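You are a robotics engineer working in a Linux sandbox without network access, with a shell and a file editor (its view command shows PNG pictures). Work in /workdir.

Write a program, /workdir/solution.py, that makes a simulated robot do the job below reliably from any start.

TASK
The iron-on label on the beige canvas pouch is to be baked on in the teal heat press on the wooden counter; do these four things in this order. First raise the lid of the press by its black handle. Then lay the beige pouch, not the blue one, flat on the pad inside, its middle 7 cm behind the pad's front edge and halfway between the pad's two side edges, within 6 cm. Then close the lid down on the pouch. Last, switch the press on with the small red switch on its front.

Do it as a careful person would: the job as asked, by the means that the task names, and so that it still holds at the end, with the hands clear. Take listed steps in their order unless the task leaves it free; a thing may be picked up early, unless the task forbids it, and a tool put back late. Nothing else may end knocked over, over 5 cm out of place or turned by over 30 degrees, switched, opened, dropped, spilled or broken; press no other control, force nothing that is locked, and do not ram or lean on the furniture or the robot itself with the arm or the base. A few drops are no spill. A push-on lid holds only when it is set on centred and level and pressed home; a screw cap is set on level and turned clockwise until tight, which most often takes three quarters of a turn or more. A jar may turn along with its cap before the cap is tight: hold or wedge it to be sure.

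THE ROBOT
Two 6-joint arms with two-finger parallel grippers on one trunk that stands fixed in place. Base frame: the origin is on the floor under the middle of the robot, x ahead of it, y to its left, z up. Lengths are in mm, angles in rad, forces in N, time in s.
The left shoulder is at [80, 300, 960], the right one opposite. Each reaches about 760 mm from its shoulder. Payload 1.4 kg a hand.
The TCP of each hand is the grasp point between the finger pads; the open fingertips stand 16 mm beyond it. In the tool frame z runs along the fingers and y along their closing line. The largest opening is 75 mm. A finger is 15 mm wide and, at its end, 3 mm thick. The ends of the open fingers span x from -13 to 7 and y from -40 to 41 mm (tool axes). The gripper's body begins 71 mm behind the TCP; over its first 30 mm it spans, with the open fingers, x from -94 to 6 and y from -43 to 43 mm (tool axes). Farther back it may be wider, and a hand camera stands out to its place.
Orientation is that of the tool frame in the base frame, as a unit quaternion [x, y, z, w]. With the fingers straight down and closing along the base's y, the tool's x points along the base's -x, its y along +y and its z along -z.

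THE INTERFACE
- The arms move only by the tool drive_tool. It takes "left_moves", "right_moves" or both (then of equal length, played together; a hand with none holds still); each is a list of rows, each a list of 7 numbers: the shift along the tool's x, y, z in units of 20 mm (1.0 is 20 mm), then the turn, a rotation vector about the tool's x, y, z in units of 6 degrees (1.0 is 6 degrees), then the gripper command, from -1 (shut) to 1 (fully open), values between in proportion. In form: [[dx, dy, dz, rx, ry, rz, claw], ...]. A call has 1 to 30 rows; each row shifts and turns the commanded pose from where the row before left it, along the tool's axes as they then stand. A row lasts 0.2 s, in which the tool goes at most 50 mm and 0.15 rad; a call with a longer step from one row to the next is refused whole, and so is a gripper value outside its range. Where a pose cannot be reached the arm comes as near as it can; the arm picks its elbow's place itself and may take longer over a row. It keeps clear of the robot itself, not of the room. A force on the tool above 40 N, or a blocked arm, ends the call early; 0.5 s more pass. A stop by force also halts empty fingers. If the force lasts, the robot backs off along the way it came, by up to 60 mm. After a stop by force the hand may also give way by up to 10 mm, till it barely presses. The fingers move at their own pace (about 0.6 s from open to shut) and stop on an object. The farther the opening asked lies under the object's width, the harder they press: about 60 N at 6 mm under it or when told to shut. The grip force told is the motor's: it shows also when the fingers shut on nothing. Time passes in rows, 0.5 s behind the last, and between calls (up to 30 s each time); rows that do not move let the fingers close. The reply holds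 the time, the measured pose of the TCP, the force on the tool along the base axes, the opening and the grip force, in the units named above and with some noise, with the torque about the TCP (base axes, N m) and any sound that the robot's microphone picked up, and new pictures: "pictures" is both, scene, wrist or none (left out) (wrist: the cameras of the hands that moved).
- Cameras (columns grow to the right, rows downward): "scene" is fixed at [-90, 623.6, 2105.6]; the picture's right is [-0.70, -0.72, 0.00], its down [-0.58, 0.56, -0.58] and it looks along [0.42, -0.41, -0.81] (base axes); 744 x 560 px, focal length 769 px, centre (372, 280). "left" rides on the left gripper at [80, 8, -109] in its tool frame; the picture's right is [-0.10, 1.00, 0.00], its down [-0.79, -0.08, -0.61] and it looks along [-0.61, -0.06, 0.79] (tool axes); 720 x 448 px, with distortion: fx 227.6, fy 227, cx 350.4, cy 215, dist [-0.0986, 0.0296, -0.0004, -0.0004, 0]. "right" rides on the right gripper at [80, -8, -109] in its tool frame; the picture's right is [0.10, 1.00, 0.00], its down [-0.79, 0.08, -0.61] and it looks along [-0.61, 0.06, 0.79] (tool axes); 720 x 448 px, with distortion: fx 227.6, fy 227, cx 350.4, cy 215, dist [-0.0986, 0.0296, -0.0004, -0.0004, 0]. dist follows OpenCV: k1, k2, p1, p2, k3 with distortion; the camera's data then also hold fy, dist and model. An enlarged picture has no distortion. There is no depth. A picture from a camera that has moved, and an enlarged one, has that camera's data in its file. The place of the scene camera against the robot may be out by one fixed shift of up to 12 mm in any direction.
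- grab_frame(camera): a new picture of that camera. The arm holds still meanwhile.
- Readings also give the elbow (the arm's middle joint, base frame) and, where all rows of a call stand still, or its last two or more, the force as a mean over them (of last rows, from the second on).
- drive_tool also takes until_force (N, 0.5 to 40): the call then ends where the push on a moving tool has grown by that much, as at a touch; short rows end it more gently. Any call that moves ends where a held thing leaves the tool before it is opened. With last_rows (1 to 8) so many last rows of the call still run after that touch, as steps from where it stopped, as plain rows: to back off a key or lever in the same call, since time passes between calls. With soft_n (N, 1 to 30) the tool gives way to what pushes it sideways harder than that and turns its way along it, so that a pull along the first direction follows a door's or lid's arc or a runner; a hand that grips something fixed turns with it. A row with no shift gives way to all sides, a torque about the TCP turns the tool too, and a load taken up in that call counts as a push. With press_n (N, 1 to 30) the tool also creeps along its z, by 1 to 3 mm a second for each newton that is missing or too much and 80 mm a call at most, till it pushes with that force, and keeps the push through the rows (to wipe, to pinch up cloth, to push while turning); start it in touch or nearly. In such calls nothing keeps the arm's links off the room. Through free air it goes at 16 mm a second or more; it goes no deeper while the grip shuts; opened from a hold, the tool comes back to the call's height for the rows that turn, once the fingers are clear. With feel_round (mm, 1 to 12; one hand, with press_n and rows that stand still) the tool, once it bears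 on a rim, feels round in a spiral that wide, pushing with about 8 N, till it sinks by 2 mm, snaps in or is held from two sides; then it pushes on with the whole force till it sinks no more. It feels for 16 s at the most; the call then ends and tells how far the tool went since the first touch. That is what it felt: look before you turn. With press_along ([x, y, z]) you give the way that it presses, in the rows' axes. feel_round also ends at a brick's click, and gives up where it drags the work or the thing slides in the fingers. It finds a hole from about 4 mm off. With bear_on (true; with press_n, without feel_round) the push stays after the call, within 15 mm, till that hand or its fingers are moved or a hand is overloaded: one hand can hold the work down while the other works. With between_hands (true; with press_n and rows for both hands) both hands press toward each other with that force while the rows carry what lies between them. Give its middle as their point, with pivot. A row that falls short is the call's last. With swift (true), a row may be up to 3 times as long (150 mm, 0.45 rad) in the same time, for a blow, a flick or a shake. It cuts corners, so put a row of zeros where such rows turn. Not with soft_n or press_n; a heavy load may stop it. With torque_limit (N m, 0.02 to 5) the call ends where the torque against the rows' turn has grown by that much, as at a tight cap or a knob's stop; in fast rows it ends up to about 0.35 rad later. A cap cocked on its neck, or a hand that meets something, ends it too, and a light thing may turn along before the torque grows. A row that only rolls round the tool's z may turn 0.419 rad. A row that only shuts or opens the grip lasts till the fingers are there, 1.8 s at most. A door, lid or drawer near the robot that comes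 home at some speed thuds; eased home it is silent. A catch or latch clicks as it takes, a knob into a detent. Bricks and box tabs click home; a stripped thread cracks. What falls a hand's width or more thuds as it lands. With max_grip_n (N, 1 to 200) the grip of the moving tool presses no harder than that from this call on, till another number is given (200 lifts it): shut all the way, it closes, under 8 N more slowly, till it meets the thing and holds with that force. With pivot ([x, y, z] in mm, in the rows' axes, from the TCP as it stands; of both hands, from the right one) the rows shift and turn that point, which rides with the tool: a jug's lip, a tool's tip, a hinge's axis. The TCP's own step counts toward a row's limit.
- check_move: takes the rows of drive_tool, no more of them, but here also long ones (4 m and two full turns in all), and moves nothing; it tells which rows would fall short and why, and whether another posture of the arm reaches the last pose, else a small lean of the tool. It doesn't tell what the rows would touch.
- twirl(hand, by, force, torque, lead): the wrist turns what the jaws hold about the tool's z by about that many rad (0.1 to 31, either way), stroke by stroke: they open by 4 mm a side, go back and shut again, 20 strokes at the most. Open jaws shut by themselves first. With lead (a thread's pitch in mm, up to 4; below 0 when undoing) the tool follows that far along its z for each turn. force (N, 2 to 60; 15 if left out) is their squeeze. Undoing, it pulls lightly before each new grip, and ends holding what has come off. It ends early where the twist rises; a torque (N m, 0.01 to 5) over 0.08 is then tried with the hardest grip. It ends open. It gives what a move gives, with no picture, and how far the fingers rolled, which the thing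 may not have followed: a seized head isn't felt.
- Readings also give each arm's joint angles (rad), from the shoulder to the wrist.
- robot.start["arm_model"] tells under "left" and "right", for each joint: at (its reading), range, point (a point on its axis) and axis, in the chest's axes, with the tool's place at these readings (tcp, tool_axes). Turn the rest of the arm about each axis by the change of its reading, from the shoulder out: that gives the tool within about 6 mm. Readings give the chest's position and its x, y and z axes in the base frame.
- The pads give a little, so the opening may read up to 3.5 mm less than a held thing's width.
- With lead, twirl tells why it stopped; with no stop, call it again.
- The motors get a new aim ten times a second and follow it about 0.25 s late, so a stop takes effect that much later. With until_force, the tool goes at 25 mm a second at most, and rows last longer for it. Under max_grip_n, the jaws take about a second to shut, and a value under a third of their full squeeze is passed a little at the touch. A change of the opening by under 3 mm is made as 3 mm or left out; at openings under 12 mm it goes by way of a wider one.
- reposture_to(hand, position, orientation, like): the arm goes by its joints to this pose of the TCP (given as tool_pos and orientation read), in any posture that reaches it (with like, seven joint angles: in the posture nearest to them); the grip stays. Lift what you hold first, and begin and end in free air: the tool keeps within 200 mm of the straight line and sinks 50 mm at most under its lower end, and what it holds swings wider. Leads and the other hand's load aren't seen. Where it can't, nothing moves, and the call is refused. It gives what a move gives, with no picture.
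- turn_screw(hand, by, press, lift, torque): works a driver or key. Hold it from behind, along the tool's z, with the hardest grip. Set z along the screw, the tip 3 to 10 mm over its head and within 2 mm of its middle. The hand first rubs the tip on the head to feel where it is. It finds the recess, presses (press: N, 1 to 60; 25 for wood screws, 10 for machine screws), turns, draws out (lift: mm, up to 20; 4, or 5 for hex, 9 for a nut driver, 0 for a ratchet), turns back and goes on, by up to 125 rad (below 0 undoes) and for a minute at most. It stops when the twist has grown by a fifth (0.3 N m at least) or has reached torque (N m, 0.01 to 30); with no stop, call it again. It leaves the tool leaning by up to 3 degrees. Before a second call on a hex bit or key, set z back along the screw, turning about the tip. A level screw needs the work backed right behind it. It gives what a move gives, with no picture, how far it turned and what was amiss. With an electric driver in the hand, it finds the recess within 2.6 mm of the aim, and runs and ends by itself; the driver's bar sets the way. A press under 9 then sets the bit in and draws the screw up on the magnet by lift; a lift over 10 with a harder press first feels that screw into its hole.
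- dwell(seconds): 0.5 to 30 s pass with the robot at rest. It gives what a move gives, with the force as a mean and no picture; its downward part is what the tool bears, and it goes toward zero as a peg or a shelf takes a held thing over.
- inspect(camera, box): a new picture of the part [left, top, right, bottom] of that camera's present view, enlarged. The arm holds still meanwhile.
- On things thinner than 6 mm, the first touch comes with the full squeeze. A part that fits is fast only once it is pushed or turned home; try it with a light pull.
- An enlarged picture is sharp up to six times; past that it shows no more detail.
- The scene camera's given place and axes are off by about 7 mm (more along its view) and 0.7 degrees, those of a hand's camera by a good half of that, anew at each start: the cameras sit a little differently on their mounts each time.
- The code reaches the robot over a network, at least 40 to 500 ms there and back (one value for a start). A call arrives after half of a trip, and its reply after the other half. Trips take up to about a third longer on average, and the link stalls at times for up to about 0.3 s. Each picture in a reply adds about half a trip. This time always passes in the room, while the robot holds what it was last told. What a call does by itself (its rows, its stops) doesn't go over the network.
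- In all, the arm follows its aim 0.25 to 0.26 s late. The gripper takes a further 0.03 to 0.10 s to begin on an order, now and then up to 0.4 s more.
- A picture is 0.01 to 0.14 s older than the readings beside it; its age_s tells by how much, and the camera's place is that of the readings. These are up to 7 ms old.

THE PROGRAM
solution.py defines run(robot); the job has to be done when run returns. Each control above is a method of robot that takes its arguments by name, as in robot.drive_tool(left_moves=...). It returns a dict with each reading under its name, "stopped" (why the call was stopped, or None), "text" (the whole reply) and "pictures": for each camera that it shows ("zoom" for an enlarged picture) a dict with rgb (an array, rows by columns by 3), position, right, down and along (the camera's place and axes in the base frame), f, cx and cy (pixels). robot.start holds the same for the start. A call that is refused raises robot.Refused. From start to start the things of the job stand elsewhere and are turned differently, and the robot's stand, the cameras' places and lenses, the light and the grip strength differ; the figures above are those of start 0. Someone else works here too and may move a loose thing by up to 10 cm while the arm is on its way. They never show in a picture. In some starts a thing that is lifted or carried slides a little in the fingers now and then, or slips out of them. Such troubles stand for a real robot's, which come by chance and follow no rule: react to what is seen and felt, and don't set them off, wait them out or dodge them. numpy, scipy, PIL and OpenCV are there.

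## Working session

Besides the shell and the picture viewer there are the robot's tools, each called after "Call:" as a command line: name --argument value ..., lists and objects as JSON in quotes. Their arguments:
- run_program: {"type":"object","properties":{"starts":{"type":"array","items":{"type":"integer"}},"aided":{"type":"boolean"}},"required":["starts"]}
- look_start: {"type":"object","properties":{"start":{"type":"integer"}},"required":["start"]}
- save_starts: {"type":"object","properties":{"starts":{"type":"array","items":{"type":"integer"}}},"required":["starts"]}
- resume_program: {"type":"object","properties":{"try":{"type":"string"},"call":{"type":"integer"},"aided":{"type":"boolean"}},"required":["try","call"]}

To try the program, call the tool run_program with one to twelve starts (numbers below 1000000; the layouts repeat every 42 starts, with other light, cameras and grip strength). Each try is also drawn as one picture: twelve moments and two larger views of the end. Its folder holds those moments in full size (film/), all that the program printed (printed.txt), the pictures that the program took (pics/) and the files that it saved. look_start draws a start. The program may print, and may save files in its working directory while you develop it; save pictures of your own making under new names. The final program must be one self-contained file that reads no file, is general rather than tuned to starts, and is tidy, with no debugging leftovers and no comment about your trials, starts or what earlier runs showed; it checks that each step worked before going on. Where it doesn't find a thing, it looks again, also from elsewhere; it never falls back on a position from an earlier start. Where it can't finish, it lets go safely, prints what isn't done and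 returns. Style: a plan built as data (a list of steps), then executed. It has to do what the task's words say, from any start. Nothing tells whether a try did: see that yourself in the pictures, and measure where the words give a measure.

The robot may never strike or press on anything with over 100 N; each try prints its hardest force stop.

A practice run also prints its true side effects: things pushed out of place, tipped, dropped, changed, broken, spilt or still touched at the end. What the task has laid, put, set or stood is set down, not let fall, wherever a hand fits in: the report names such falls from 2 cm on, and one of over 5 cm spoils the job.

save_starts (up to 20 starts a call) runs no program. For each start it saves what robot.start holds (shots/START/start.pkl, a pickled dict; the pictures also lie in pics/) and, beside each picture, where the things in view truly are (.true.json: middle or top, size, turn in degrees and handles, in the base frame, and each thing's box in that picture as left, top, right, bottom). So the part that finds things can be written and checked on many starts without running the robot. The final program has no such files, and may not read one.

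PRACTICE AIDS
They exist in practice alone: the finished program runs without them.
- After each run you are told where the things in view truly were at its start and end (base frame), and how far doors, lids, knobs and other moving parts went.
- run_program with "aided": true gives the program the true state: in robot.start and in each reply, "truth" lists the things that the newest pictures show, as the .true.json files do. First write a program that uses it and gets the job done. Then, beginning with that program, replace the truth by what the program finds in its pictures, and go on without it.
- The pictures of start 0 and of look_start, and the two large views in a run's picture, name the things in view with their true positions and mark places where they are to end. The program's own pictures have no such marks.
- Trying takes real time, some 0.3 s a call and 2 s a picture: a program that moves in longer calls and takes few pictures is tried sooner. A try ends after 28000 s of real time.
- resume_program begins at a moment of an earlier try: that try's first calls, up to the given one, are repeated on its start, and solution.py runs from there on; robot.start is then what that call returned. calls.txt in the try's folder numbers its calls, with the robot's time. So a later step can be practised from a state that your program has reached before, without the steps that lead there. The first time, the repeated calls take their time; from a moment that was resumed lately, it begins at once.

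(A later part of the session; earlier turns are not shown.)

```bash
cd /workdir; grep -n '=====\|!!!\|CHOOSE\|LOOK' runs/030_start75/log.txt | cut -c1-260 | sed -n 6,90p
```

```text
26:LOOK #23 left d [ 3.7 -1.5  2.6 -0.6  0.8 -0.9] tot [ 18.  -13.4 -17. ] [-4.1  3.8 -1. ] good 154/154 label 9/9 lid=52.2 pu=39.8 pv=-306.2 pyaw=108.3 switch=0.0 pw=3.0  | TRUE lid 52.1 sw -0.0 pouch [  39. -305.    3.] yaw 108 tilt 0
27:===== lay the beige pouch on the pad
28:CHOOSE laying 5.90 (-40 4) base 3.30 margin 0.14 cpu 0.0
29:CHOOSE laying 5.73 (40 4) base 3.30 margin 0.18 cpu 0.0
30:CHOOSE laying 4.55 (20 4) base 2.34 margin 0.34 cpu 0.0
31:CHOOSE laying 3.96 (40 0) base 2.65 margin 0.38 cpu 0.0
32:CHOOSE pinch_from 11.88 ((-26.1 -309.0 3.0) right -1 0 8 15) base 10.59 margin 0.36 cpu 3.7
33:CHOOSE stroke 1.28 (right -1 15 59) base 0.05 margin 0.39 cpu 0.1
38:LOOK #28 right d [  0.5 -32.3 -23.6  -3.9   5.8   0.7] tot [  0.5 -32.3 -23.6] [-3.9  5.8  0.7] good 180/184 label 34/34 lid=52.4 pu=38.7 pv=-305.9 pyaw=108.4 switch=0.0 pw=3.0  | TRUE lid 52.1 sw -0.0 pouch [  39. -305.    3.] yaw 108 tilt 0
39:CHOOSE stroke 0.06 (right -1 15 59) base 0.05 margin 0.36 cpu 0.0
43:LOOK #32 right d [-0.2 -1.9  0.1  0.   0.1  0.3] tot [  1.9 -34.1 -26.4] [-4.1  5.8  1. ] good 177/189 label 32/32 lid=52.0 pu=39.0 pv=-307.5 pyaw=108.6 switch=0.0 pw=3.0  | TRUE lid 52.1 sw -0.0 pouch [  39. -305.    3.] yaw 108 tilt 0
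49:LOOK #38 right d [-0.6  0.2 -1.4  0.1  0.1  0.2] tot [  1.2 -33.9 -27.7] [-4.   5.9  1.2] good 168/175 label 30/30 lid=52.1 pu=38.9 pv=-307.7 pyaw=108.7 switch=0.0 pw=3.0  | TRUE lid 52.1 sw -0.0 pouch [  39. -305.    3.] yaw 108 tilt 0
53:LOOK #42 right d [ 2.2  3.4 -0.3 -0.2  0.1 -0.6] tot [  5.4 -31.9 -26.4] [-5.   5.5  0.6] good 183/192 label 40/40 lid=52.3 pu=-22.8 pv=-300.2 pyaw=109.1 switch=0.0 pw=3.0  | TRUE lid 52.1 sw -0.0 pouch [ -23. -300.    3.] yaw 109 tilt 0
54:CHOOSE laying 6.04 (-40 4) base 3.30 margin 0.14 cpu 0.0
55:CHOOSE laying 5.49 (40 4) base 3.30 margin 0.18 cpu 0.0
56:CHOOSE laying 4.70 (20 4) base 2.34 margin 0.33 cpu 0.0
57:CHOOSE laying 3.91 (40 0) base 2.65 margin 0.39 cpu 0.0
58:CHOOSE pinch_from 8.47 (None right -1 0 8 30) base 6.98 margin 0.26 cpu 2.6
59:CHOOSE pinch 8.47 (right -1 0 8 30) base 6.98 margin 0.26 cpu 0.3
62:LOOK #45 right d [ 3.7 -0.4 -2.3  0.1 -0.6  0.9] tot [ 25.5 -18.8 -27.2] [-7.4  2.4  1.2] good 144/176 label 40/40 lid=52.4 pu=-22.4 pv=-301.7 pyaw=109.1 switch=0.0 pw=3.0  | TRUE lid 52.1 sw -0.0 pouch [ -23. -300.    3.] yaw 109 tilt 0
63:CHOOSE pinch 7.40 (right -1 0 8 30) base 7.00 margin 0.24 cpu 0.2
67:LOOK #49 right d [-0.9  1.2  0.2 -0.1 -0.1  0.2] tot [ 24.5 -18.6 -26.3] [-7.6  2.3  1.3] good 133/174 label 40/40 lid=52.4 pu=-22.5 pv=-300.8 pyaw=109.0 switch=0.0 pw=3.0  | TRUE lid 52.1 sw -0.0 pouch [ -23. -300.    3.] yaw 109 tilt 0
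77:CHOOSE laying 2.73 (60 0) base 1.53 margin 0.36 cpu 0.0
84:LOOK #65 right d [ 0.5  1.1 -6.3 -0.4  1.   0.1] tot [ 26.7 -13.7 -50. ] [-6.7  3.8  1.4] good 131/141 label 0/0 lid=52.1 switch=0.0  | TRUE lid 52.1 sw -0.0 pouch [ 68.   5. 120.] yaw 169 tilt 1
88:!!! lay the beige pouch on the pad: stopped in row 4 (right hand): the arm was blocked; the commanded pose is now the measured one; looking again
96:CHOOSE laying 6.04 (-40 4) base 3.30 margin 0.14 cpu 0.0
97:CHOOSE laying 5.49 (40 4) base 3.30 margin 0.18 cpu 0.0
98:CHOOSE laying 4.56 (20 4) base 2.34 margin 0.34 cpu 0.0
99:CHOOSE laying 3.97 (40 0) base 2.65 margin 0.40 cpu 0.0
100:CHOOSE pinch_from 12.66 ((-26.1 -368.0 3.0) right -1 0 8 15) base 11.19 margin 0.28 cpu 5.1
101:CHOOSE stroke 1.19 (right -1 0 59) base 0.00 margin 0.61 cpu 0.0
104:LOOK #79 right d [-5.9 -7.5 -1.9  2.1 -1.3 -0.7] tot [ -4.6 -31.6 -36.3] [-0.6  5.8  0.8] good 130/131 label 40/40 lid=52.0 pu=67.3 pv=-480.6 pyaw=12.5 switch=0.0 pw=3.0  | TRUE lid 52.1 sw -0.0 pouch [  68. -476.   16.] yaw 12 tilt 1
105:CHOOSE stroke 0.02 (right -1 0 59) base 0.00 margin 0.53 cpu 0.0
108:LOOK #82 right d [-4.2  8.9 -0.2  0.4  0.2 -0.4] tot [ -8.6 -23.1 -35.9] [-0.1  6.   0.4] good 120/122 label 30/30 lid=52.2 pu=61.2 pv=-475.4 pyaw=11.7 switch=0.0 pw=3.0  | TRUE lid 52.1 sw -0.0 pouch [  68. -476.   16.] yaw 12 tilt 1
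114:LOOK #88 right d [-0.5 -1.5 -0.4 -0.1 -0.  -0.4] tot [ -9.1 -24.4 -36.5] [-0.2  5.9  0. ] good 110/113 label 29/29 lid=52.1 pu=60.3 pv=-475.3 pyaw=11.6 switch=0.0 pw=3.0  | TRUE lid 52.1 sw -0.0 pouch [  68. -476.   16.] yaw 12 tilt 1
118:LOOK #93 right d [ 7.3 -1.   6.4 -1.1  0.2  0.8] tot [  3.1 -31.5 -26.6] [-3.8  5.4  0.6] good 144/148 label 39/40 lid=52.4 pu=9.1 pv=-388.4 pyaw=18.7 switch=0.0 pw=3.0  | TRUE lid 52.1 sw -0.0 pouch [   7. -388.   10.] yaw 18 tilt 5
119:CHOOSE laying 6.04 (-40 4) base 3.30 margin 0.14 cpu 0.0
120:CHOOSE laying 5.49 (40 4) base 3.30 margin 0.18 cpu 0.0
121:CHOOSE laying 4.69 (20 4) base 2.34 margin 0.32 cpu 0.0
122:CHOOSE laying 3.92 (40 0) base 2.65 margin 0.39 cpu 0.0
123:CHOOSE pinch_from 11.32 ((-26.1 -349.9 3.0) right -1 0 8 0) base 10.01 margin 0.31 cpu 4.1
124:CHOOSE stroke 0.10 (right -1 0 54) base 0.06 margin 0.72 cpu 0.0
127:LOOK #96 right d [-0.4  4.1  2.4 -0.3  0.4 -0. ] tot [  3.  -25.7 -26.7] [-3.9  5.9  0.8] good 165/173 label 37/40 lid=52.3 pu=9.6 pv=-387.1 pyaw=18.4 switch=0.0 pw=3.0  | TRUE lid 52.1 sw -0.0 pouch [   7. -388.   10.] yaw 18 tilt 5
128:CHOOSE stroke 0.07 (right -1 0 54) base 0.06 margin 0.75 cpu 0.0
131:LOOK #99 right d [-0.3 -0.6 -5.   1.  -0.6  0.2] tot [  1.7 -25.6 -32.6] [-2.3  5.5  1. ] good 112/122 label 25/28 lid=52.4 pu=6.1 pv=-385.9 pyaw=18.5 switch=0.0 pw=3.0  | TRUE lid 52.1 sw -0.0 pouch [   7. -388.   10.] yaw 18 tilt 5
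137:LOOK #105 right d [ 0.6 -1.7 -2.2 -0.   0.3 -0.2] tot [  2.3 -27.7 -34.3] [-2.4  5.9  0.8] good 115/121 label 26/27 lid=52.5 pu=6.1 pv=-385.4 pyaw=18.7 switch=0.0 pw=3.0  | TRUE lid 52.1 sw -0.0 pouch [   7. -388.   10.] yaw 18 tilt 5
141:LOOK #109 right d [ 1.1 -0.2  8.7 -1.2  0.2 -0.2] tot [  6.4 -30.3 -23.4] [-4.8  5.5  0.4] good 184/188 label 40/40 lid=52.6 pu=-23.6 pv=-357.2 pyaw=25.8 switch=0.0 pw=3.0  | TRUE lid 52.1 sw -0.0 pouch [ -24. -357.    3.] yaw 26 tilt 0
142:CHOOSE laying 6.04 (-40 4) base 3.30 margin 0.14 cpu 0.0
143:CHOOSE laying 5.49 (40 4) base 3.30 margin 0.18 cpu 0.0
144:CHOOSE laying 4.65 (20 4) base 2.34 margin 0.35 cpu 0.0
145:CHOOSE laying 3.91 (40 0) base 2.65 margin 0.41 cpu 0.0
146:CHOOSE pinch_from 7.97 (None right -1 0 8 15) base 6.58 margin 0.28 cpu 2.6
147:CHOOSE pinch 7.97 (right -1 0 8 15) base 6.58 margin 0.28 cpu 0.3
150:LOOK #112 right d [ 1.4 -3.1 -2.1  0.1 -0.   0.3] tot [ 23.9 -18.9 -27.6] [-7.   3.2  1.1] good 131/143 label 40/40 lid=52.3 pu=-23.8 pv=-357.8 pyaw=25.8 switch=0.0 pw=3.0  | TRUE lid 52.1 sw -0.0 pouch [ -24. -357.    3.] yaw 26 tilt 0
151:CHOOSE pinch 6.69 (right -1 0 8 0) base 6.47 margin 0.27 cpu 0.3
154:LOOK #115 right d [ 1.4 -1.8  1.6 -0.1 -0.4  0.1] tot [ 25.3 -20.5 -24.8] [-7.2  2.6  1.2] good 125/144 label 40/40 lid=52.3 pu=-23.7 pv=-358.0 pyaw=25.8 switch=0.0 pw=3.0  | TRUE lid 52.1 sw -0.0 pouch [ -24. -357.    3.] yaw 26 tilt 0
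160:CHOOSE laying 3.35 (40 0) base 2.15 margin 0.44 cpu 0.0
164:LOOK #124 right d [  1.4   2.2 -10.5  -0.5   1.1  -0.2] tot [ 31.3 -16.  -47.7] [-7.4  3.4  1. ] good 76/113 label 0/0 lid=52.3 switch=0.0  | TRUE lid 52.1 sw -0.0 pouch [ 61.   5. 113.] yaw 65 tilt 1
168:!!! lay the beige pouch on the pad: stopped in row 11 (right hand): the arm was blocked; the commanded pose is now the measured one; looking again
176:CHOOSE laying 6.04 (-40 4) base 3.30 margin 0.14 cpu 0.0
177:CHOOSE laying 5.49 (40 4) base 3.30 margin 0.18 cpu 0.0
178:CHOOSE laying 4.56 (20 4) base 2.34 margin 0.34 cpu 0.0
179:CHOOSE laying 3.97 (40 0) base 2.65 margin 0.40 cpu 0.0
180:CHOOSE pinch_from 13.02 ((-33.1 -348.1 3.0) right -1 0 8 15) base 11.67 margin 0.31 cpu 3.8
181:CHOOSE stroke 1.26 (right -1 0 64) base 0.06 margin 0.40 cpu 0.1
184:LOOK #138 right d [-5.8 -8.3  0.8  2.  -1.7  0.2] tot [ -4.3 -34.3 -34.4] [-0.4  5.5  0.9] good 124/125 label 40/40 lid=52.2 pu=21.6 pv=-490.5 pyaw=96.8 switch=0.0 pw=3.0  | TRUE lid 52.1 sw -0.0 pouch [  21. -485.   16.] yaw 96 tilt 1
185:CHOOSE stroke 0.26 (right -1 0 64) base 0.06 margin 0.27 cpu 0.0
188:LOOK #141 right d [-3.   8.3  0.4 -0.1  0.2 -0.2] tot [ -7.5 -26.8 -33.4] [-0.4  5.8  0.7] good 100/104 label 32/32 lid=52.4 pu=18.0 pv=-486.9 pyaw=96.4 switch=0.0 pw=3.0  | TRUE lid 52.1 sw -0.0 pouch [  21. -485.   16.] yaw 96 tilt 1
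193:LOOK #146 right d [ 0.5  3.2 -1.3 -0.3 -0.1 -0.3] tot [ -7.2 -23.3 -34.9] [-0.6  5.6  0.4] good 98/101 label 30/30 lid=52.1 pu=17.8 pv=-484.0 pyaw=96.1 switch=0.0 pw=3.0  | TRUE lid 52.1 sw -0.0 pouch [  21. -485.   16.] yaw 96 tilt 1
197:LOOK #151 right d [ 2.3 -2.6 12.  -1.4  0.6  0.2] tot [  1.2 -32.3 -19.8] [-4.4  5.5  0.4] good 147/150 label 40/40 lid=52.3 pu=-28.8 pv=-358.5 pyaw=98.3 switch=0.0 pw=3.0  | TRUE lid 52.1 sw -0.0 pouch [ -29. -357.    3.] yaw 98 tilt 0
198:CHOOSE laying 6.04 (-40 4) base 3.30 margin 0.14 cpu 0.0
199:CHOOSE laying 5.49 (40 4) base 3.30 margin 0.18 cpu 0.0
200:CHOOSE laying 4.68 (20 4) base 2.34 margin 0.32 cpu 0.0
201:CHOOSE laying 3.96 (40 0) base 2.65 margin 0.38 cpu 0.0
202:CHOOSE pinch_from 8.53 (None right -1 0 8 30) base 7.23 margin 0.33 cpu 2.8
203:CHOOSE pinch 8.66 (right -1 0 8 15) base 7.26 margin 0.29 cpu 0.3
206:LOOK #155 right d [ 3.8 -2.1 -3.5  0.4  0.3  0.2] tot [ 24.3 -19.6 -27.8] [-7.   3.3  1.1] good 135/143 label 40/40 lid=52.3 pu=-28.3 pv=-358.0 pyaw=98.1 switch=0.0 pw=3.0  | TRUE lid 52.1 sw -0.0 pouch [ -29. -357.    3.] yaw 98 tilt 0
207:CHOOSE pinch 7.46 (right -1 0 8 15) base 7.36 margin 0.30 cpu 0.3
210:LOOK #158 right d [ 1.1 -1.5  0.8  0.  -0.4 -0.1] tot [ 25.5 -21.  -26.4] [-7.   2.8  0.9] good 131/149 label 40/40 lid=52.4 pu=-28.0 pv=-358.2 pyaw=98.2 switch=0.0 pw=3.0  | TRUE lid 52.1 sw -0.0 pouch [ -29. -357.    3.] yaw 98 tilt 0
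218:CHOOSE laying 3.53 (40 0) base 1.56 margin 0.25 cpu 0.0
225:LOOK #172 right d [ -2.1   4.5 -12.1  -0.5   1.4   0.5] tot [ 29.1 -14.2 -49.6] [-7.4  3.4  1.4] good 66/95 label 0/0 lid=52.4 switch=0.0  | TRUE lid 52.1 sw -0.0 pouch [ 63.   6. 114.] yaw 138 tilt 1
235:LOOK #182 right d [ 2.3 -1.6  2.2  0.2 -0.4 -0.2] tot [ 30.2 -14.5 -46.6] [-7.3  2.8  1.2] good 179/255 label 30/40 lid=52.1 pu=64.3 pv=1.1 pyaw=137.4 switch=0.0 pw=78.0  | TRUE lid 52.0 sw -0.0 pouch [64.  0. 78.] yaw 137 tilt 0
236:CHOOSE stroke 1.27 (left -1 0 54) base 0.06 margin 0.58 cpu 0.0
240:LOOK #187 left d [-1.1  6.9  1.8  0.2 -0.2  0.4] tot [ 6.8 -7.4 -7.8] [-1.7  2.6  3.4] good 183/211 label 40/40 lid=53.0 pu=65.3 pv=0.0 pyaw=137.2 switch=0.0 pw=78.0  | TRUE lid 52.0 sw -0.0 pouch [64.  0. 78.] yaw 137 tilt 0
241:CHOOSE stroke 0.07 (left -1 0 54) base 0.06 margin 0.58 cpu 0.0
```

```bash
cd /workdir; sed -n 67,96p runs/030_start75/log.txt | cut -c1-330; echo; sed -n 158,176p runs/030_start75/log.txt | cut -c1-330; echo; sed -n 216,235p runs/030_start75/log.txt | cut -c1-330
```

```text
LOOK #49 right d [-0.9  1.2  0.2 -0.1 -0.1  0.2] tot [ 24.5 -18.6 -26.3] [-7.6  2.3  1.3] good 133/174 label 40/40 lid=52.4 pu=-22.5 pv=-300.8 pyaw=109.0 switch=0.0 pw=3.0  | TRUE lid 52.1 sw -0.0 pouch [ -23. -300.    3.] yaw 109 tilt 0
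  #50 r t=124 foll/reach p [-154.5 -271.4   11.7] err [-2.2 -0.6  0.8] [-0.5  0.1  0.3] w 39.9 F [-2. -2.  2.] lead [-1.1  1.8 -1.1 -1.1 -0.3 -0.6] m 0.24  | TRUE lid 52.1 sw -0.0 pouch [ -23. -300.    3.] yaw 109 tilt 0
  #51 r t=127 foll/reach p [ -96.9 -266.4    8.1] err [-1.   4.4  5.1] [ 1.3 -0.5  0.1] w 39.9 F [-3. -4.  4.] lead [-1.2  1.7 -0.6 -0.9 -0.5 -1.1] m 0.35  | TRUE lid 52.1 sw -0.0 pouch [ -23. -300.    3.] yaw 109 tilt 0
  #52 r t=128 foll/reach p [ -99.2 -270.     0.4] err [-3.2  0.8 -2.6] [-0.9  0.6  0.5] w 39.9 F [-2.  0.  2.] lead [-1.2  1.5  0.1 -0.4 -0.3 -0.9] m 0.36  | TRUE lid 52.1 sw -0.0 pouch [ -23. -300.    3.] yaw 109 tilt 0
  #53 r t=130 foll/reach p [ -98.6 -270.3    0.8] err [-2.7  0.5 -2.2] [-1.1  0.4  0.4] w 39.9 F [-0. -0. -1.] lead [-1.1  1.3 -0.8 -0.9  0.3 -0.4] m 0.36  | TRUE lid 52.1 sw -0.0 pouch [ -23. -300.    3.] yaw 109 tilt 0
  #54 r t=131 foll/reach p [ -98.3 -269.5    1.1] err [-2.3  1.3 -1.9] [0.2 0.2 0.2] w 39.9 F [-1. -2.  0.] lead [-1.1  0.8 -0.9 -1.1  0.3 -0.3] m 0.36  | TRUE lid 52.1 sw -0.0 pouch [ -23. -300.    3.] yaw 109 tilt 0
  #55 r t=133 foll/reach p [ -98.6 -272.2   29.8] err [-2.7 -1.4  2.4] [-0.7  0.7 -0. ] w 39.9 F [ 0.  2. -3.] lead [-1.   0.4 -0.  -1.7  0.2 -1. ] m 0.35  | TRUE lid 52.1 sw -0.0 pouch [ -23. -301.   12.] yaw 109 tilt 6
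  #56 r t=134 foll/reach p [ -96.1 -269.4   32.5] err [-0.2  1.4  5.1] [0.1 0.2 0.1] w 39.9 F [-2. -3.  2.] lead [-0.9  1.8 -0.3 -2.5 -0.2 -1.2] m 0.36  | TRUE lid 52.1 sw -0.0 pouch [ -22. -299.   14.] yaw 108 tilt 6
  #57 r t=135 foll/reach p [ -98.  -271.3   27. ] err [-2.1 -0.5 -0.4] [-0.4  0.2  0.1] w 39.9 F [-1.  1.  2.] lead [-1.   1.7  0.1 -1.4  0.2 -0.9] m 0.35  | TRUE lid 52.1 sw -0.0 pouch [ -22. -300.   11.] yaw 109 tilt 5
  #58 r t=137 grip/carry_ p [ -98.4 -272.    23.4] err [0. 0. 0.] [0. 0. 0.] w 4.0 F [-0.  1.  0.] lead [-1.   1.3  0.1 -1.7  0.2 -0.9] m 0.35  | TRUE lid 52.1 sw -0.0 pouch [ -21. -301.   18.] yaw 109 tilt 9
CHOOSE laying 2.73 (60 0) base 1.53 margin 0.36 cpu 0.0
  #59 r t=140 foll/carry_ p [ -38.  -269.2  148.1] err [-2.1  1.6  1.7] [-0.7  0.5  0.3] w 4.0 F [ 3.  5. -3.] lead [-1.1 -0.4 -0.2 -1.2 -0.2 -0.9] m 0.47  | TRUE lid 52.1 sw -0.0 pouch [  38. -295.  140.] yaw 109 tilt 9
  #60 r t=144 foll/reach p [ -1.7 -44.4 119.4] err [-7.6  7.  -2.6] [-0.8  0.4  0.7] w 4.0 F [-7. -6.  1.] lead [-1.   0.8 -0.2 -0.8 -0.4 -0.7] m 0.51  | TRUE lid 52.1 sw -0.0 pouch [ 61.  11. 118.] yaw 169 tilt 2
  #61 r t=146 foll/reach p [  3.2 -49.6 115.9] err [-2.7  1.7 -6.1] [-0.7  1.1  0.4] w 4.0 F [2. 5. 1.] lead [-1.   0.8  0.3 -1.8 -0.3 -0.2] m 0.53  | TRUE lid 52.1 sw -0.0 pouch [ 66.   5. 113.] yaw 169 tilt 2
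  #62 r t=148 foll/reach p [  3.7 -50.4 116.1] err [-2.2  1.  -5.9] [-0.7  0.9  0.1] w 4.0 F [-3. -4. -0.] lead [-1.   0.9 -0.8 -1.8  0.2 -0.5] m 0.52  | TRUE lid 52.1 sw -0.0 pouch [ 67.   4. 114.] yaw 169 tilt 2
  #63 r t=149 foll/reach p [  5.1 -50.  122. ] err [-0.9  1.4  0. ] [-0.1  0.4  0.2] w 4.0 F [-4. -6.  1.] lead [-0.9  0.9 -0.6 -1.6 -0.2 -0.7] m 0.52  | TRUE lid 52.1 sw -0.0 pouch [ 68.   5. 120.] yaw 169 tilt 1
  survey #64 False lid=52.1 switch=0.0  | TRUE lid 52.1 sw -0.0 pouch [ 68.   5. 120.] yaw 169 tilt 1
LOOK #65 right d [ 0.5  1.1 -6.3 -0.4  1.   0.1] tot [ 26.7 -13.7 -50. ] [-6.7  3.8  1.4] good 131/141 label 0/0 lid=52.1 switch=0.0  | TRUE lid 52.1 sw -0.0 pouch [ 68.   5. 120.] yaw 169 tilt 1
  #66 r t=152 foll/reach p [  5.7 -51.7 114. ] err [-0.2 -0.4 -8. ] [-0.9  0.7 -0.3] w 4.0 F [ 4.  5. -2.] lead [-0.9 -1.1  0.3 -1.7 -0.1 -0.7] m 0.51  | TRUE lid 52.1 sw -0.0 pouch [ 68.   1. 119.] yaw 169 tilt 1
     #67 ['stopped in row 4 (right hand): the arm was blocked; the commanded pose is now the measured one']
  #67 r t=154 foll/reach p [  3.8 -50.6 111.5] err [ -2.1   0.7 -10.5] [-1.3  1.4  0. ] w 4.0 F [-0.  1. -1.] lead [0. 0. 0. 0. 0. 0.] m 0.51  | TRUE lid 52.1 sw -0.0 pouch [ 68.   2. 117.] yaw 169 tilt 2
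!!! lay the beige pouch on the pad: stopped in row 4 (right hand): the arm was blocked; the commanded pose is now the measured one; looking again
  #69 r t=163 let_/clear_ p [ -95.2 -269.8   26.3] err [ 0.7  1.  -1.1] [ 0.2 -0.2  0.1] w 4.0 F [-1. -4.  2.] lead [ 0.2  0.3 -0.3  0.3  0.4  0.5] m 0.35  | TRUE lid 52.1 sw -0.0 pouch [ -17. -302.   28.] yaw 109 tilt 7
  #70 r t=164 push/let_go p [ -94.8 -269.2   27.1] err [0.4 0.7 0.8] [ 0.1 -0.1 -0. ] w 4.0 F [-1. -2.  1.] lead [ 0.2  0.3 -0.   0.4  0.3  0.6] m 0.35  | TRUE lid 52.1 sw -0.0 pouch [ -16. -301.   28.] yaw 109 tilt 7
  #71 r t=165 grip/let_go p [ -94.8 -269.4   26.5] err [0. 0. 0.] [0. 0. 0.] w 39.9 F [-2. -3.  2.] lead [0.2 0.1 0.  0.4 0.2 0.5] m 0.35  | TRUE lid 52.1 sw -0.0 pouch [ -18. -301.   13.] yaw 109 tilt 6
  #72 r t=167 let_/clear_ p [-148.1 -268.8   31.8] err [ 3.   0.6 -2.6] [-0.2 -0.3  0.2] w 39.9 F [ 3.  4. -3.] lead [ 0.6 -1.8  0.7  2.4  0.7  1.8] m 0.24  | TRUE lid 52.1 sw -0.0 pouch [ -66. -292.   16.] yaw 115 tilt 7
  SETTLE #73 right dt 1.1 moved [ 0.1 -0.8 -1.2] [ 0.   0.  -0.1] dj [-0.1  0.1  0.1 -0.1  0.   0.1] fk-read [0. 0. 0.] [0. 0. 0.]
  #75 r t=177 foll/travel p [-294.7 -817.2  207.2] err [-0.9  0.7  1.9] [-0.3 -0.3  0.4] w 39.9 F [ 4. -1.  3.] lead [ 0.2 -0.3  0.4  0.4  0.3  0.7] m 0.93  | TRUE lid 52.1 sw -0.0 pouch [  68. -476.   16.] yaw 12 tilt 1
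  survey #76 True lid=52.1 switch=0.0 pu=75.7 pv=-485.0 pw=3.0 pyaw=12.7  | TRUE lid 52.1 sw -0.0 pouch [  68. -476.   16.] yaw 12 tilt 1
CHOOSE laying 6.04 (-40 4) base 3.30 margin 0.14 cpu 0.0

  #119 r t=280 foll/reach p [ -96.9 -359.6   29.3] err [-1.  -1.5  0.2] [-0.2  0.4 -0.3] w 39.9 F [-0. -1. -3.] lead [ 0.  -0.5 -0.7  0.   0.2  0. ] m 0.30  | TRUE lid 52.1 sw -0.0 pouch [ -23. -357.   12.] yaw 26 tilt 4
  #120 r t=282 grip/carry_ p [ -96.9 -359.5   29.1] err [0. 0. 0.] [0. 0. 0.] w 4.0 F [-0.  0. -0.] lead [ 0.  -0.6 -0.7  0.3  0.2  0.1] m 0.30  | TRUE lid 52.1 sw -0.0 pouch [ -21. -357.   23.] yaw 25 tilt 8
CHOOSE laying 3.35 (40 0) base 2.15 margin 0.44 cpu 0.0
  #121 r t=285 foll/carry_ p [ -37.1 -359.1  143.9] err [-1.1 -1.1 -4.3] [0.1 0.7 0. ] w 4.0 F [-1.  1. -3.] lead [-0.2 -0.7 -0.9 -0.3 -0.1 -1.1] m 0.59  | TRUE lid 52.1 sw -0.0 pouch [  36. -350.  135.] yaw 26 tilt 9
  #122 r t=289 foll/reach p [  3.4 -47.7 118.8] err [ 0.2  0.7 -3.2] [-0.6  0.   0.1] w 4.0 F [-2. -5.  1.] lead [ 0.2  0.4 -0.5  0.  -0.2 -0.5] m 0.43  | TRUE lid 52.1 sw -0.0 pouch [ 61.   5. 113.] yaw 65 tilt 1
  survey #123 False lid=52.1 switch=0.0  | TRUE lid 52.1 sw -0.0 pouch [ 61.   5. 113.] yaw 65 tilt 1
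LOOK #124 right d [  1.4   2.2 -10.5  -0.5   1.1  -0.2] tot [ 31.3 -16.  -47.7] [-7.4  3.4  1. ] good 76/113 label 0/0 lid=52.3 switch=0.0  | TRUE lid 52.1 sw -0.0 pouch [ 61.   5. 113.] yaw 65 tilt 1
  #125 r t=293 foll/reach p [  5.9 -49.9 101.3] err [  2.7  -1.5 -20.7] [-2.3  1.3 -0.3] w 4.0 F [ 5.  7. -3.] lead [ 0.  -2.1  0.6 -1.7 -0.3 -0.4] m 0.46  | TRUE lid 52.1 sw -0.0 pouch [ 59.   3. 105.] yaw 65 tilt 2
     #126 ['stopped in row 11 (right hand): the arm was blocked; the commanded pose is now the measured one']
  #126 r t=296 foll/reach p [  3.3 -48.1 106.4] err [  0.1   0.3 -15.6] [-1.6  1.5  0.3] w 4.0 F [-0. -1.  0.] lead [0. 0. 0. 0. 0. 0.] m 0.47  | TRUE lid 52.1 sw -0.0 pouch [ 58.   4. 112.] yaw 66 tilt 2
!!! lay the beige pouch on the pad: stopped in row 11 (right hand): the arm was blocked; the commanded pose is now the measured one; looking again
  #128 r t=306 let_/clear_ p [ -96.2 -357.9   26.7] err [-0.2  0.2 -2.4] [ 0.4 -0.2 -0.1] w 4.0 F [-1. -4.  3.] lead [ 0.1  0.1 -0.4  0.4  0.1  0. ] m 0.24  | TRUE lid 52.1 sw -0.0 pouch [ -21. -358.   33.] yaw 26 tilt 7
  #129 r t=307 push/let_go p [ -96.  -356.4   27.7] err [0.2 1.5 1. ] [ 0.1 -0.1  0. ] w 4.0 F [ 1.  0. -2.] lead [ 0.   0.1 -0.1  0.3  0.   0. ] m 0.25  | TRUE lid 52.1 sw -0.0 pouch [ -21. -356.   34.] yaw 26 tilt 7
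  #130 r t=309 grip/let_go p [ -95.9 -356.3   28.1] err [0. 0. 0.] [0. 0. 0.] w 39.9 F [-0. -2.  1.] lead [ 0.   0.1 -0.1  0.4  0.   0. ] m 0.24  | TRUE lid 52.1 sw -0.0 pouch [ -22. -356.   17.] yaw 26 tilt 7
  #131 r t=311 let_/clear_ p [-167.3 -358.3   36.1] err [-0.3 -2.  -2. ] [-0.  -0.3 -0.3] w 39.9 F [ 2.  0. -5.] lead [ 0.3 -1.5  0.2  1.9  0.   0.7] m 0.26  | TRUE lid 52.1 sw -0.0 pouch [ -92. -352.   22.] yaw 30 tilt 12
  SETTLE #132 right dt 1.1 moved [ 0.6 -0.2 -0.2] [-0.1 -0.   0. ] dj [-0.1  0.1  0.  -0.2 -0.1 -0.2] fk-read [0. 0. 0.] [0. 0. 0.]
  #134 r t=321 foll/travel p [-294.3 -817.6  206. ] err [0.7 1.9 2.1] [-0.6 -0.2  0.3] w 39.9 F [ 2. -0. -1.] lead [-0.8 -0.2 -0.7  0.6 -0.6 -0.2] m 0.92  | TRUE lid 52.1 sw -0.0 pouch [  21. -485.   16.] yaw 96 tilt 1
  survey #135 True lid=52.1 switch=0.0 pu=28.5 pv=-493.5 pw=3.0 pyaw=96.7  | TRUE lid 52.1 sw -0.0 pouch [  21. -485.   16.] yaw 96 tilt 1
CHOOSE laying 6.04 (-40 4) base 3.30 margin 0.14 cpu 0.0

  #164 r t=390 foll/reach p [ -95.4 -342.4   26.9] err [0.6 0.8 2.1] [ 0.2  0.2 -0.1] w 39.9 F [0. 0. 0.] lead [ 0.2 -0.6 -0.2 -0.8  0.3 -0.3] m 0.34  | TRUE lid 52.1 sw -0.0 pouch [ -28. -357.   10.] yaw 98 tilt 5
  #165 r t=391 grip/carry_ p [ -95.3 -342.3   27.1] err [0. 0. 0.] [0. 0. 0.] w 4.0 F [-0. -0.  1.] lead [ 0.2 -0.6 -0.2 -0.7  0.3 -0.3] m 0.34  | TRUE lid 52.1 sw -0.0 pouch [ -26. -357.   21.] yaw 97 tilt 9
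CHOOSE laying 3.53 (40 0) base 1.56 margin 0.25 cpu 0.0
  #166 r t=395 foll/carry_ p [ -37.  -343.9  137.9] err [-1.1 -0.7 -5.9] [-0.3  1.1  0.2] w 4.0 F [-2. -2. -4.] lead [-0.2 -0.8 -0.7 -1.   0.  -1.2] m 0.57  | TRUE lid 52.1 sw -0.0 pouch [  30. -352.  131.] yaw 98 tilt 10
  #167 r t=399 foll/reach p [  5.5 -32.8 109.6] err [  2.3  -1.7 -12.4] [-1.4  0.6 -0.1] w 4.0 F [ -9. -14.   0.] lead [ 0.5  0.1 -1.1 -0.1 -0.1 -0.6] m 0.26  | TRUE lid 52.1 sw -0.0 pouch [ 67.   2. 100.] yaw 137 tilt 3
  #168 r t=401 foll/reach p [  1.1 -28.8 115.1] err [-2.2  2.3 -6.9] [-0.6  0.7  0.2] w 4.0 F [-2. -3. -2.] lead [ 0.2 -1.3 -0.7 -1.2  0.2 -0. ] m 0.24  | TRUE lid 52.1 sw -0.0 pouch [ 63.   6. 108.] yaw 138 tilt 2
  #169 r t=403 foll/reach p [  3.1 -32.  114.3] err [-0.2 -0.9 -7.7] [-0.9  0.5  0. ] w 4.0 F [ 4.  7. -2.] lead [-0.2 -1.4 -0.4 -1.2 -0.2 -0.1] m 0.27  | TRUE lid 52.1 sw -0.0 pouch [ 62.   5. 106.] yaw 138 tilt 2
  #170 r t=404 foll/reach p [  2.1 -31.3 120.2] err [-1.1 -0.2 -1.8] [0.1 0.4 0. ] w 4.0 F [-1. -1. -2.] lead [ 0.1 -1.1 -1.2 -0.8  0.2 -0.2] m 0.26  | TRUE lid 52.1 sw -0.0 pouch [ 63.   6. 114.] yaw 138 tilt 1
  survey #171 False lid=52.1 switch=0.0  | TRUE lid 52.1 sw -0.0 pouch [ 63.   6. 114.] yaw 138 tilt 1
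LOOK #172 right d [ -2.1   4.5 -12.1  -0.5   1.4   0.5] tot [ 29.1 -14.2 -49.6] [-7.4  3.4  1.4] good 66/95 label 0/0 lid=52.4 switch=0.0  | TRUE lid 52.1 sw -0.0 pouch [ 63.   6. 114.] yaw 138 tilt 1
  #173 r t=408 foll/reach p [  1.6 -31.1 107.9] err [ -1.6   0.1 -14.1] [-1.3  0.9  0.1] w 4.0 F [ 8. 14. -3.] lead [-0.3 -1.5 -0.6 -1.   0.2 -0.3] m 0.29  | TRUE lid 52.1 sw -0.0 pouch [ 63.   2. 114.] yaw 137 tilt 1
  #174 r t=410 foll/reach p [  3.5 -30.9 123.1] err [0.3 0.2 1.1] [ 0.2 -0.1  0.2] w 4.0 F [-2. -3. -1.] lead [-0.3 -1.4 -0.5 -0.8 -0.1 -0.4] m 0.27  | TRUE lid 52.1 sw -0.0 pouch [ 65.   2. 131.] yaw 137 tilt 1
  #175 r t=413 foll/carry_ p [  0.1 -30.8  74.4] err [-3.1  0.4 -3.6] [-0.6  0.2  0.2] w 4.0 F [ -7. -12.   3.] lead [-0.   1.3 -1.8 -0.6  0.2 -0.2] m 0.31  | TRUE lid 52.1 sw -0.0 pouch [64.  0. 84.] yaw 137 tilt 1
  #176 r t=414 let_/carry_ p [  2.7 -31.9  68.1] err [-0.6 -0.8 -9.9] [-0.6  0.9 -0. ] w 4.0 F [-7. -8.  1.] lead [-0.2  1.  -1.8  0.3 -0.3 -0.2] m 0.30  | TRUE lid 52.1 sw -0.0 pouch [64.  0. 78.] yaw 137 tilt 0
  #177 r t=415 push/let_go p [  2.8 -31.7  69. ] err [0.1 0.2 0.9] [ 0. -0. -0.] w 4.0 F [ 4.  7. -1.] lead [-0.2  1.  -0.9  0.2 -0.3 -0.2] m 0.29  | TRUE lid 52.1 sw -0.0 pouch [64.  0. 78.] yaw 137 tilt 0
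  #178 r t=416 grip/let_go p [  2.8 -31.8  68.5] err [0. 0. 0.] [0. 0. 0.] w 34.0 F [-0.  0.  0.] lead [-0.2  0.9 -0.9  0.2 -0.3  0. ] m 0.29  | TRUE lid 52.0 sw -0.0 pouch [64.  0. 78.] yaw 137 tilt 0
  #179 r t=419 let_/carry_ p [-66.8 -88.   67.6] err [-0.7  1.7 -4.9] [-0.5  0.2  0.1] w 34.0 F [ 4.  6. -3.] lead [ 0.1 -1.4  0.9 -0.8  0.2  0.1] m 0.49  | TRUE lid 52.0 sw -0.0 pouch [64.  0. 78.] yaw 137 tilt 0
  #180 r t=421 foll/carry_ p [-65.3 -88.4 158.5] err [ 1.5 -0.5  0.9] [ 0.1  0.2 -0. ] w 34.0 F [ 1.  1. -3.] lead [ 0.2 -1.3 -0.3  0.1  0.4 -0.2] m 0.51  | TRUE lid 52.0 sw -0.0 pouch [64.  0. 78.] yaw 137 tilt 0
  survey #181 True lid=52.1 switch=0.0 pu=64.7 pv=0.7 pw=78.0 pyaw=137.3  | TRUE lid 52.0 sw -0.0 pouch [64.  0. 78.] yaw 137 tilt 0
LOOK #182 right d [ 2.3 -1.6  2.2  0.2 -0.4 -0.2] tot [ 30.2 -14.5 -46.6] [-7.3  2.8  1.2] good 179/255 label 30/40 lid=52.1 pu=64.3 pv=1.1 pyaw=137.4 switch=0.0 pw=78.0  | TRUE lid 52.0 sw -0.0 pouch [64.  0. 78.] yaw 137 tilt 0
```

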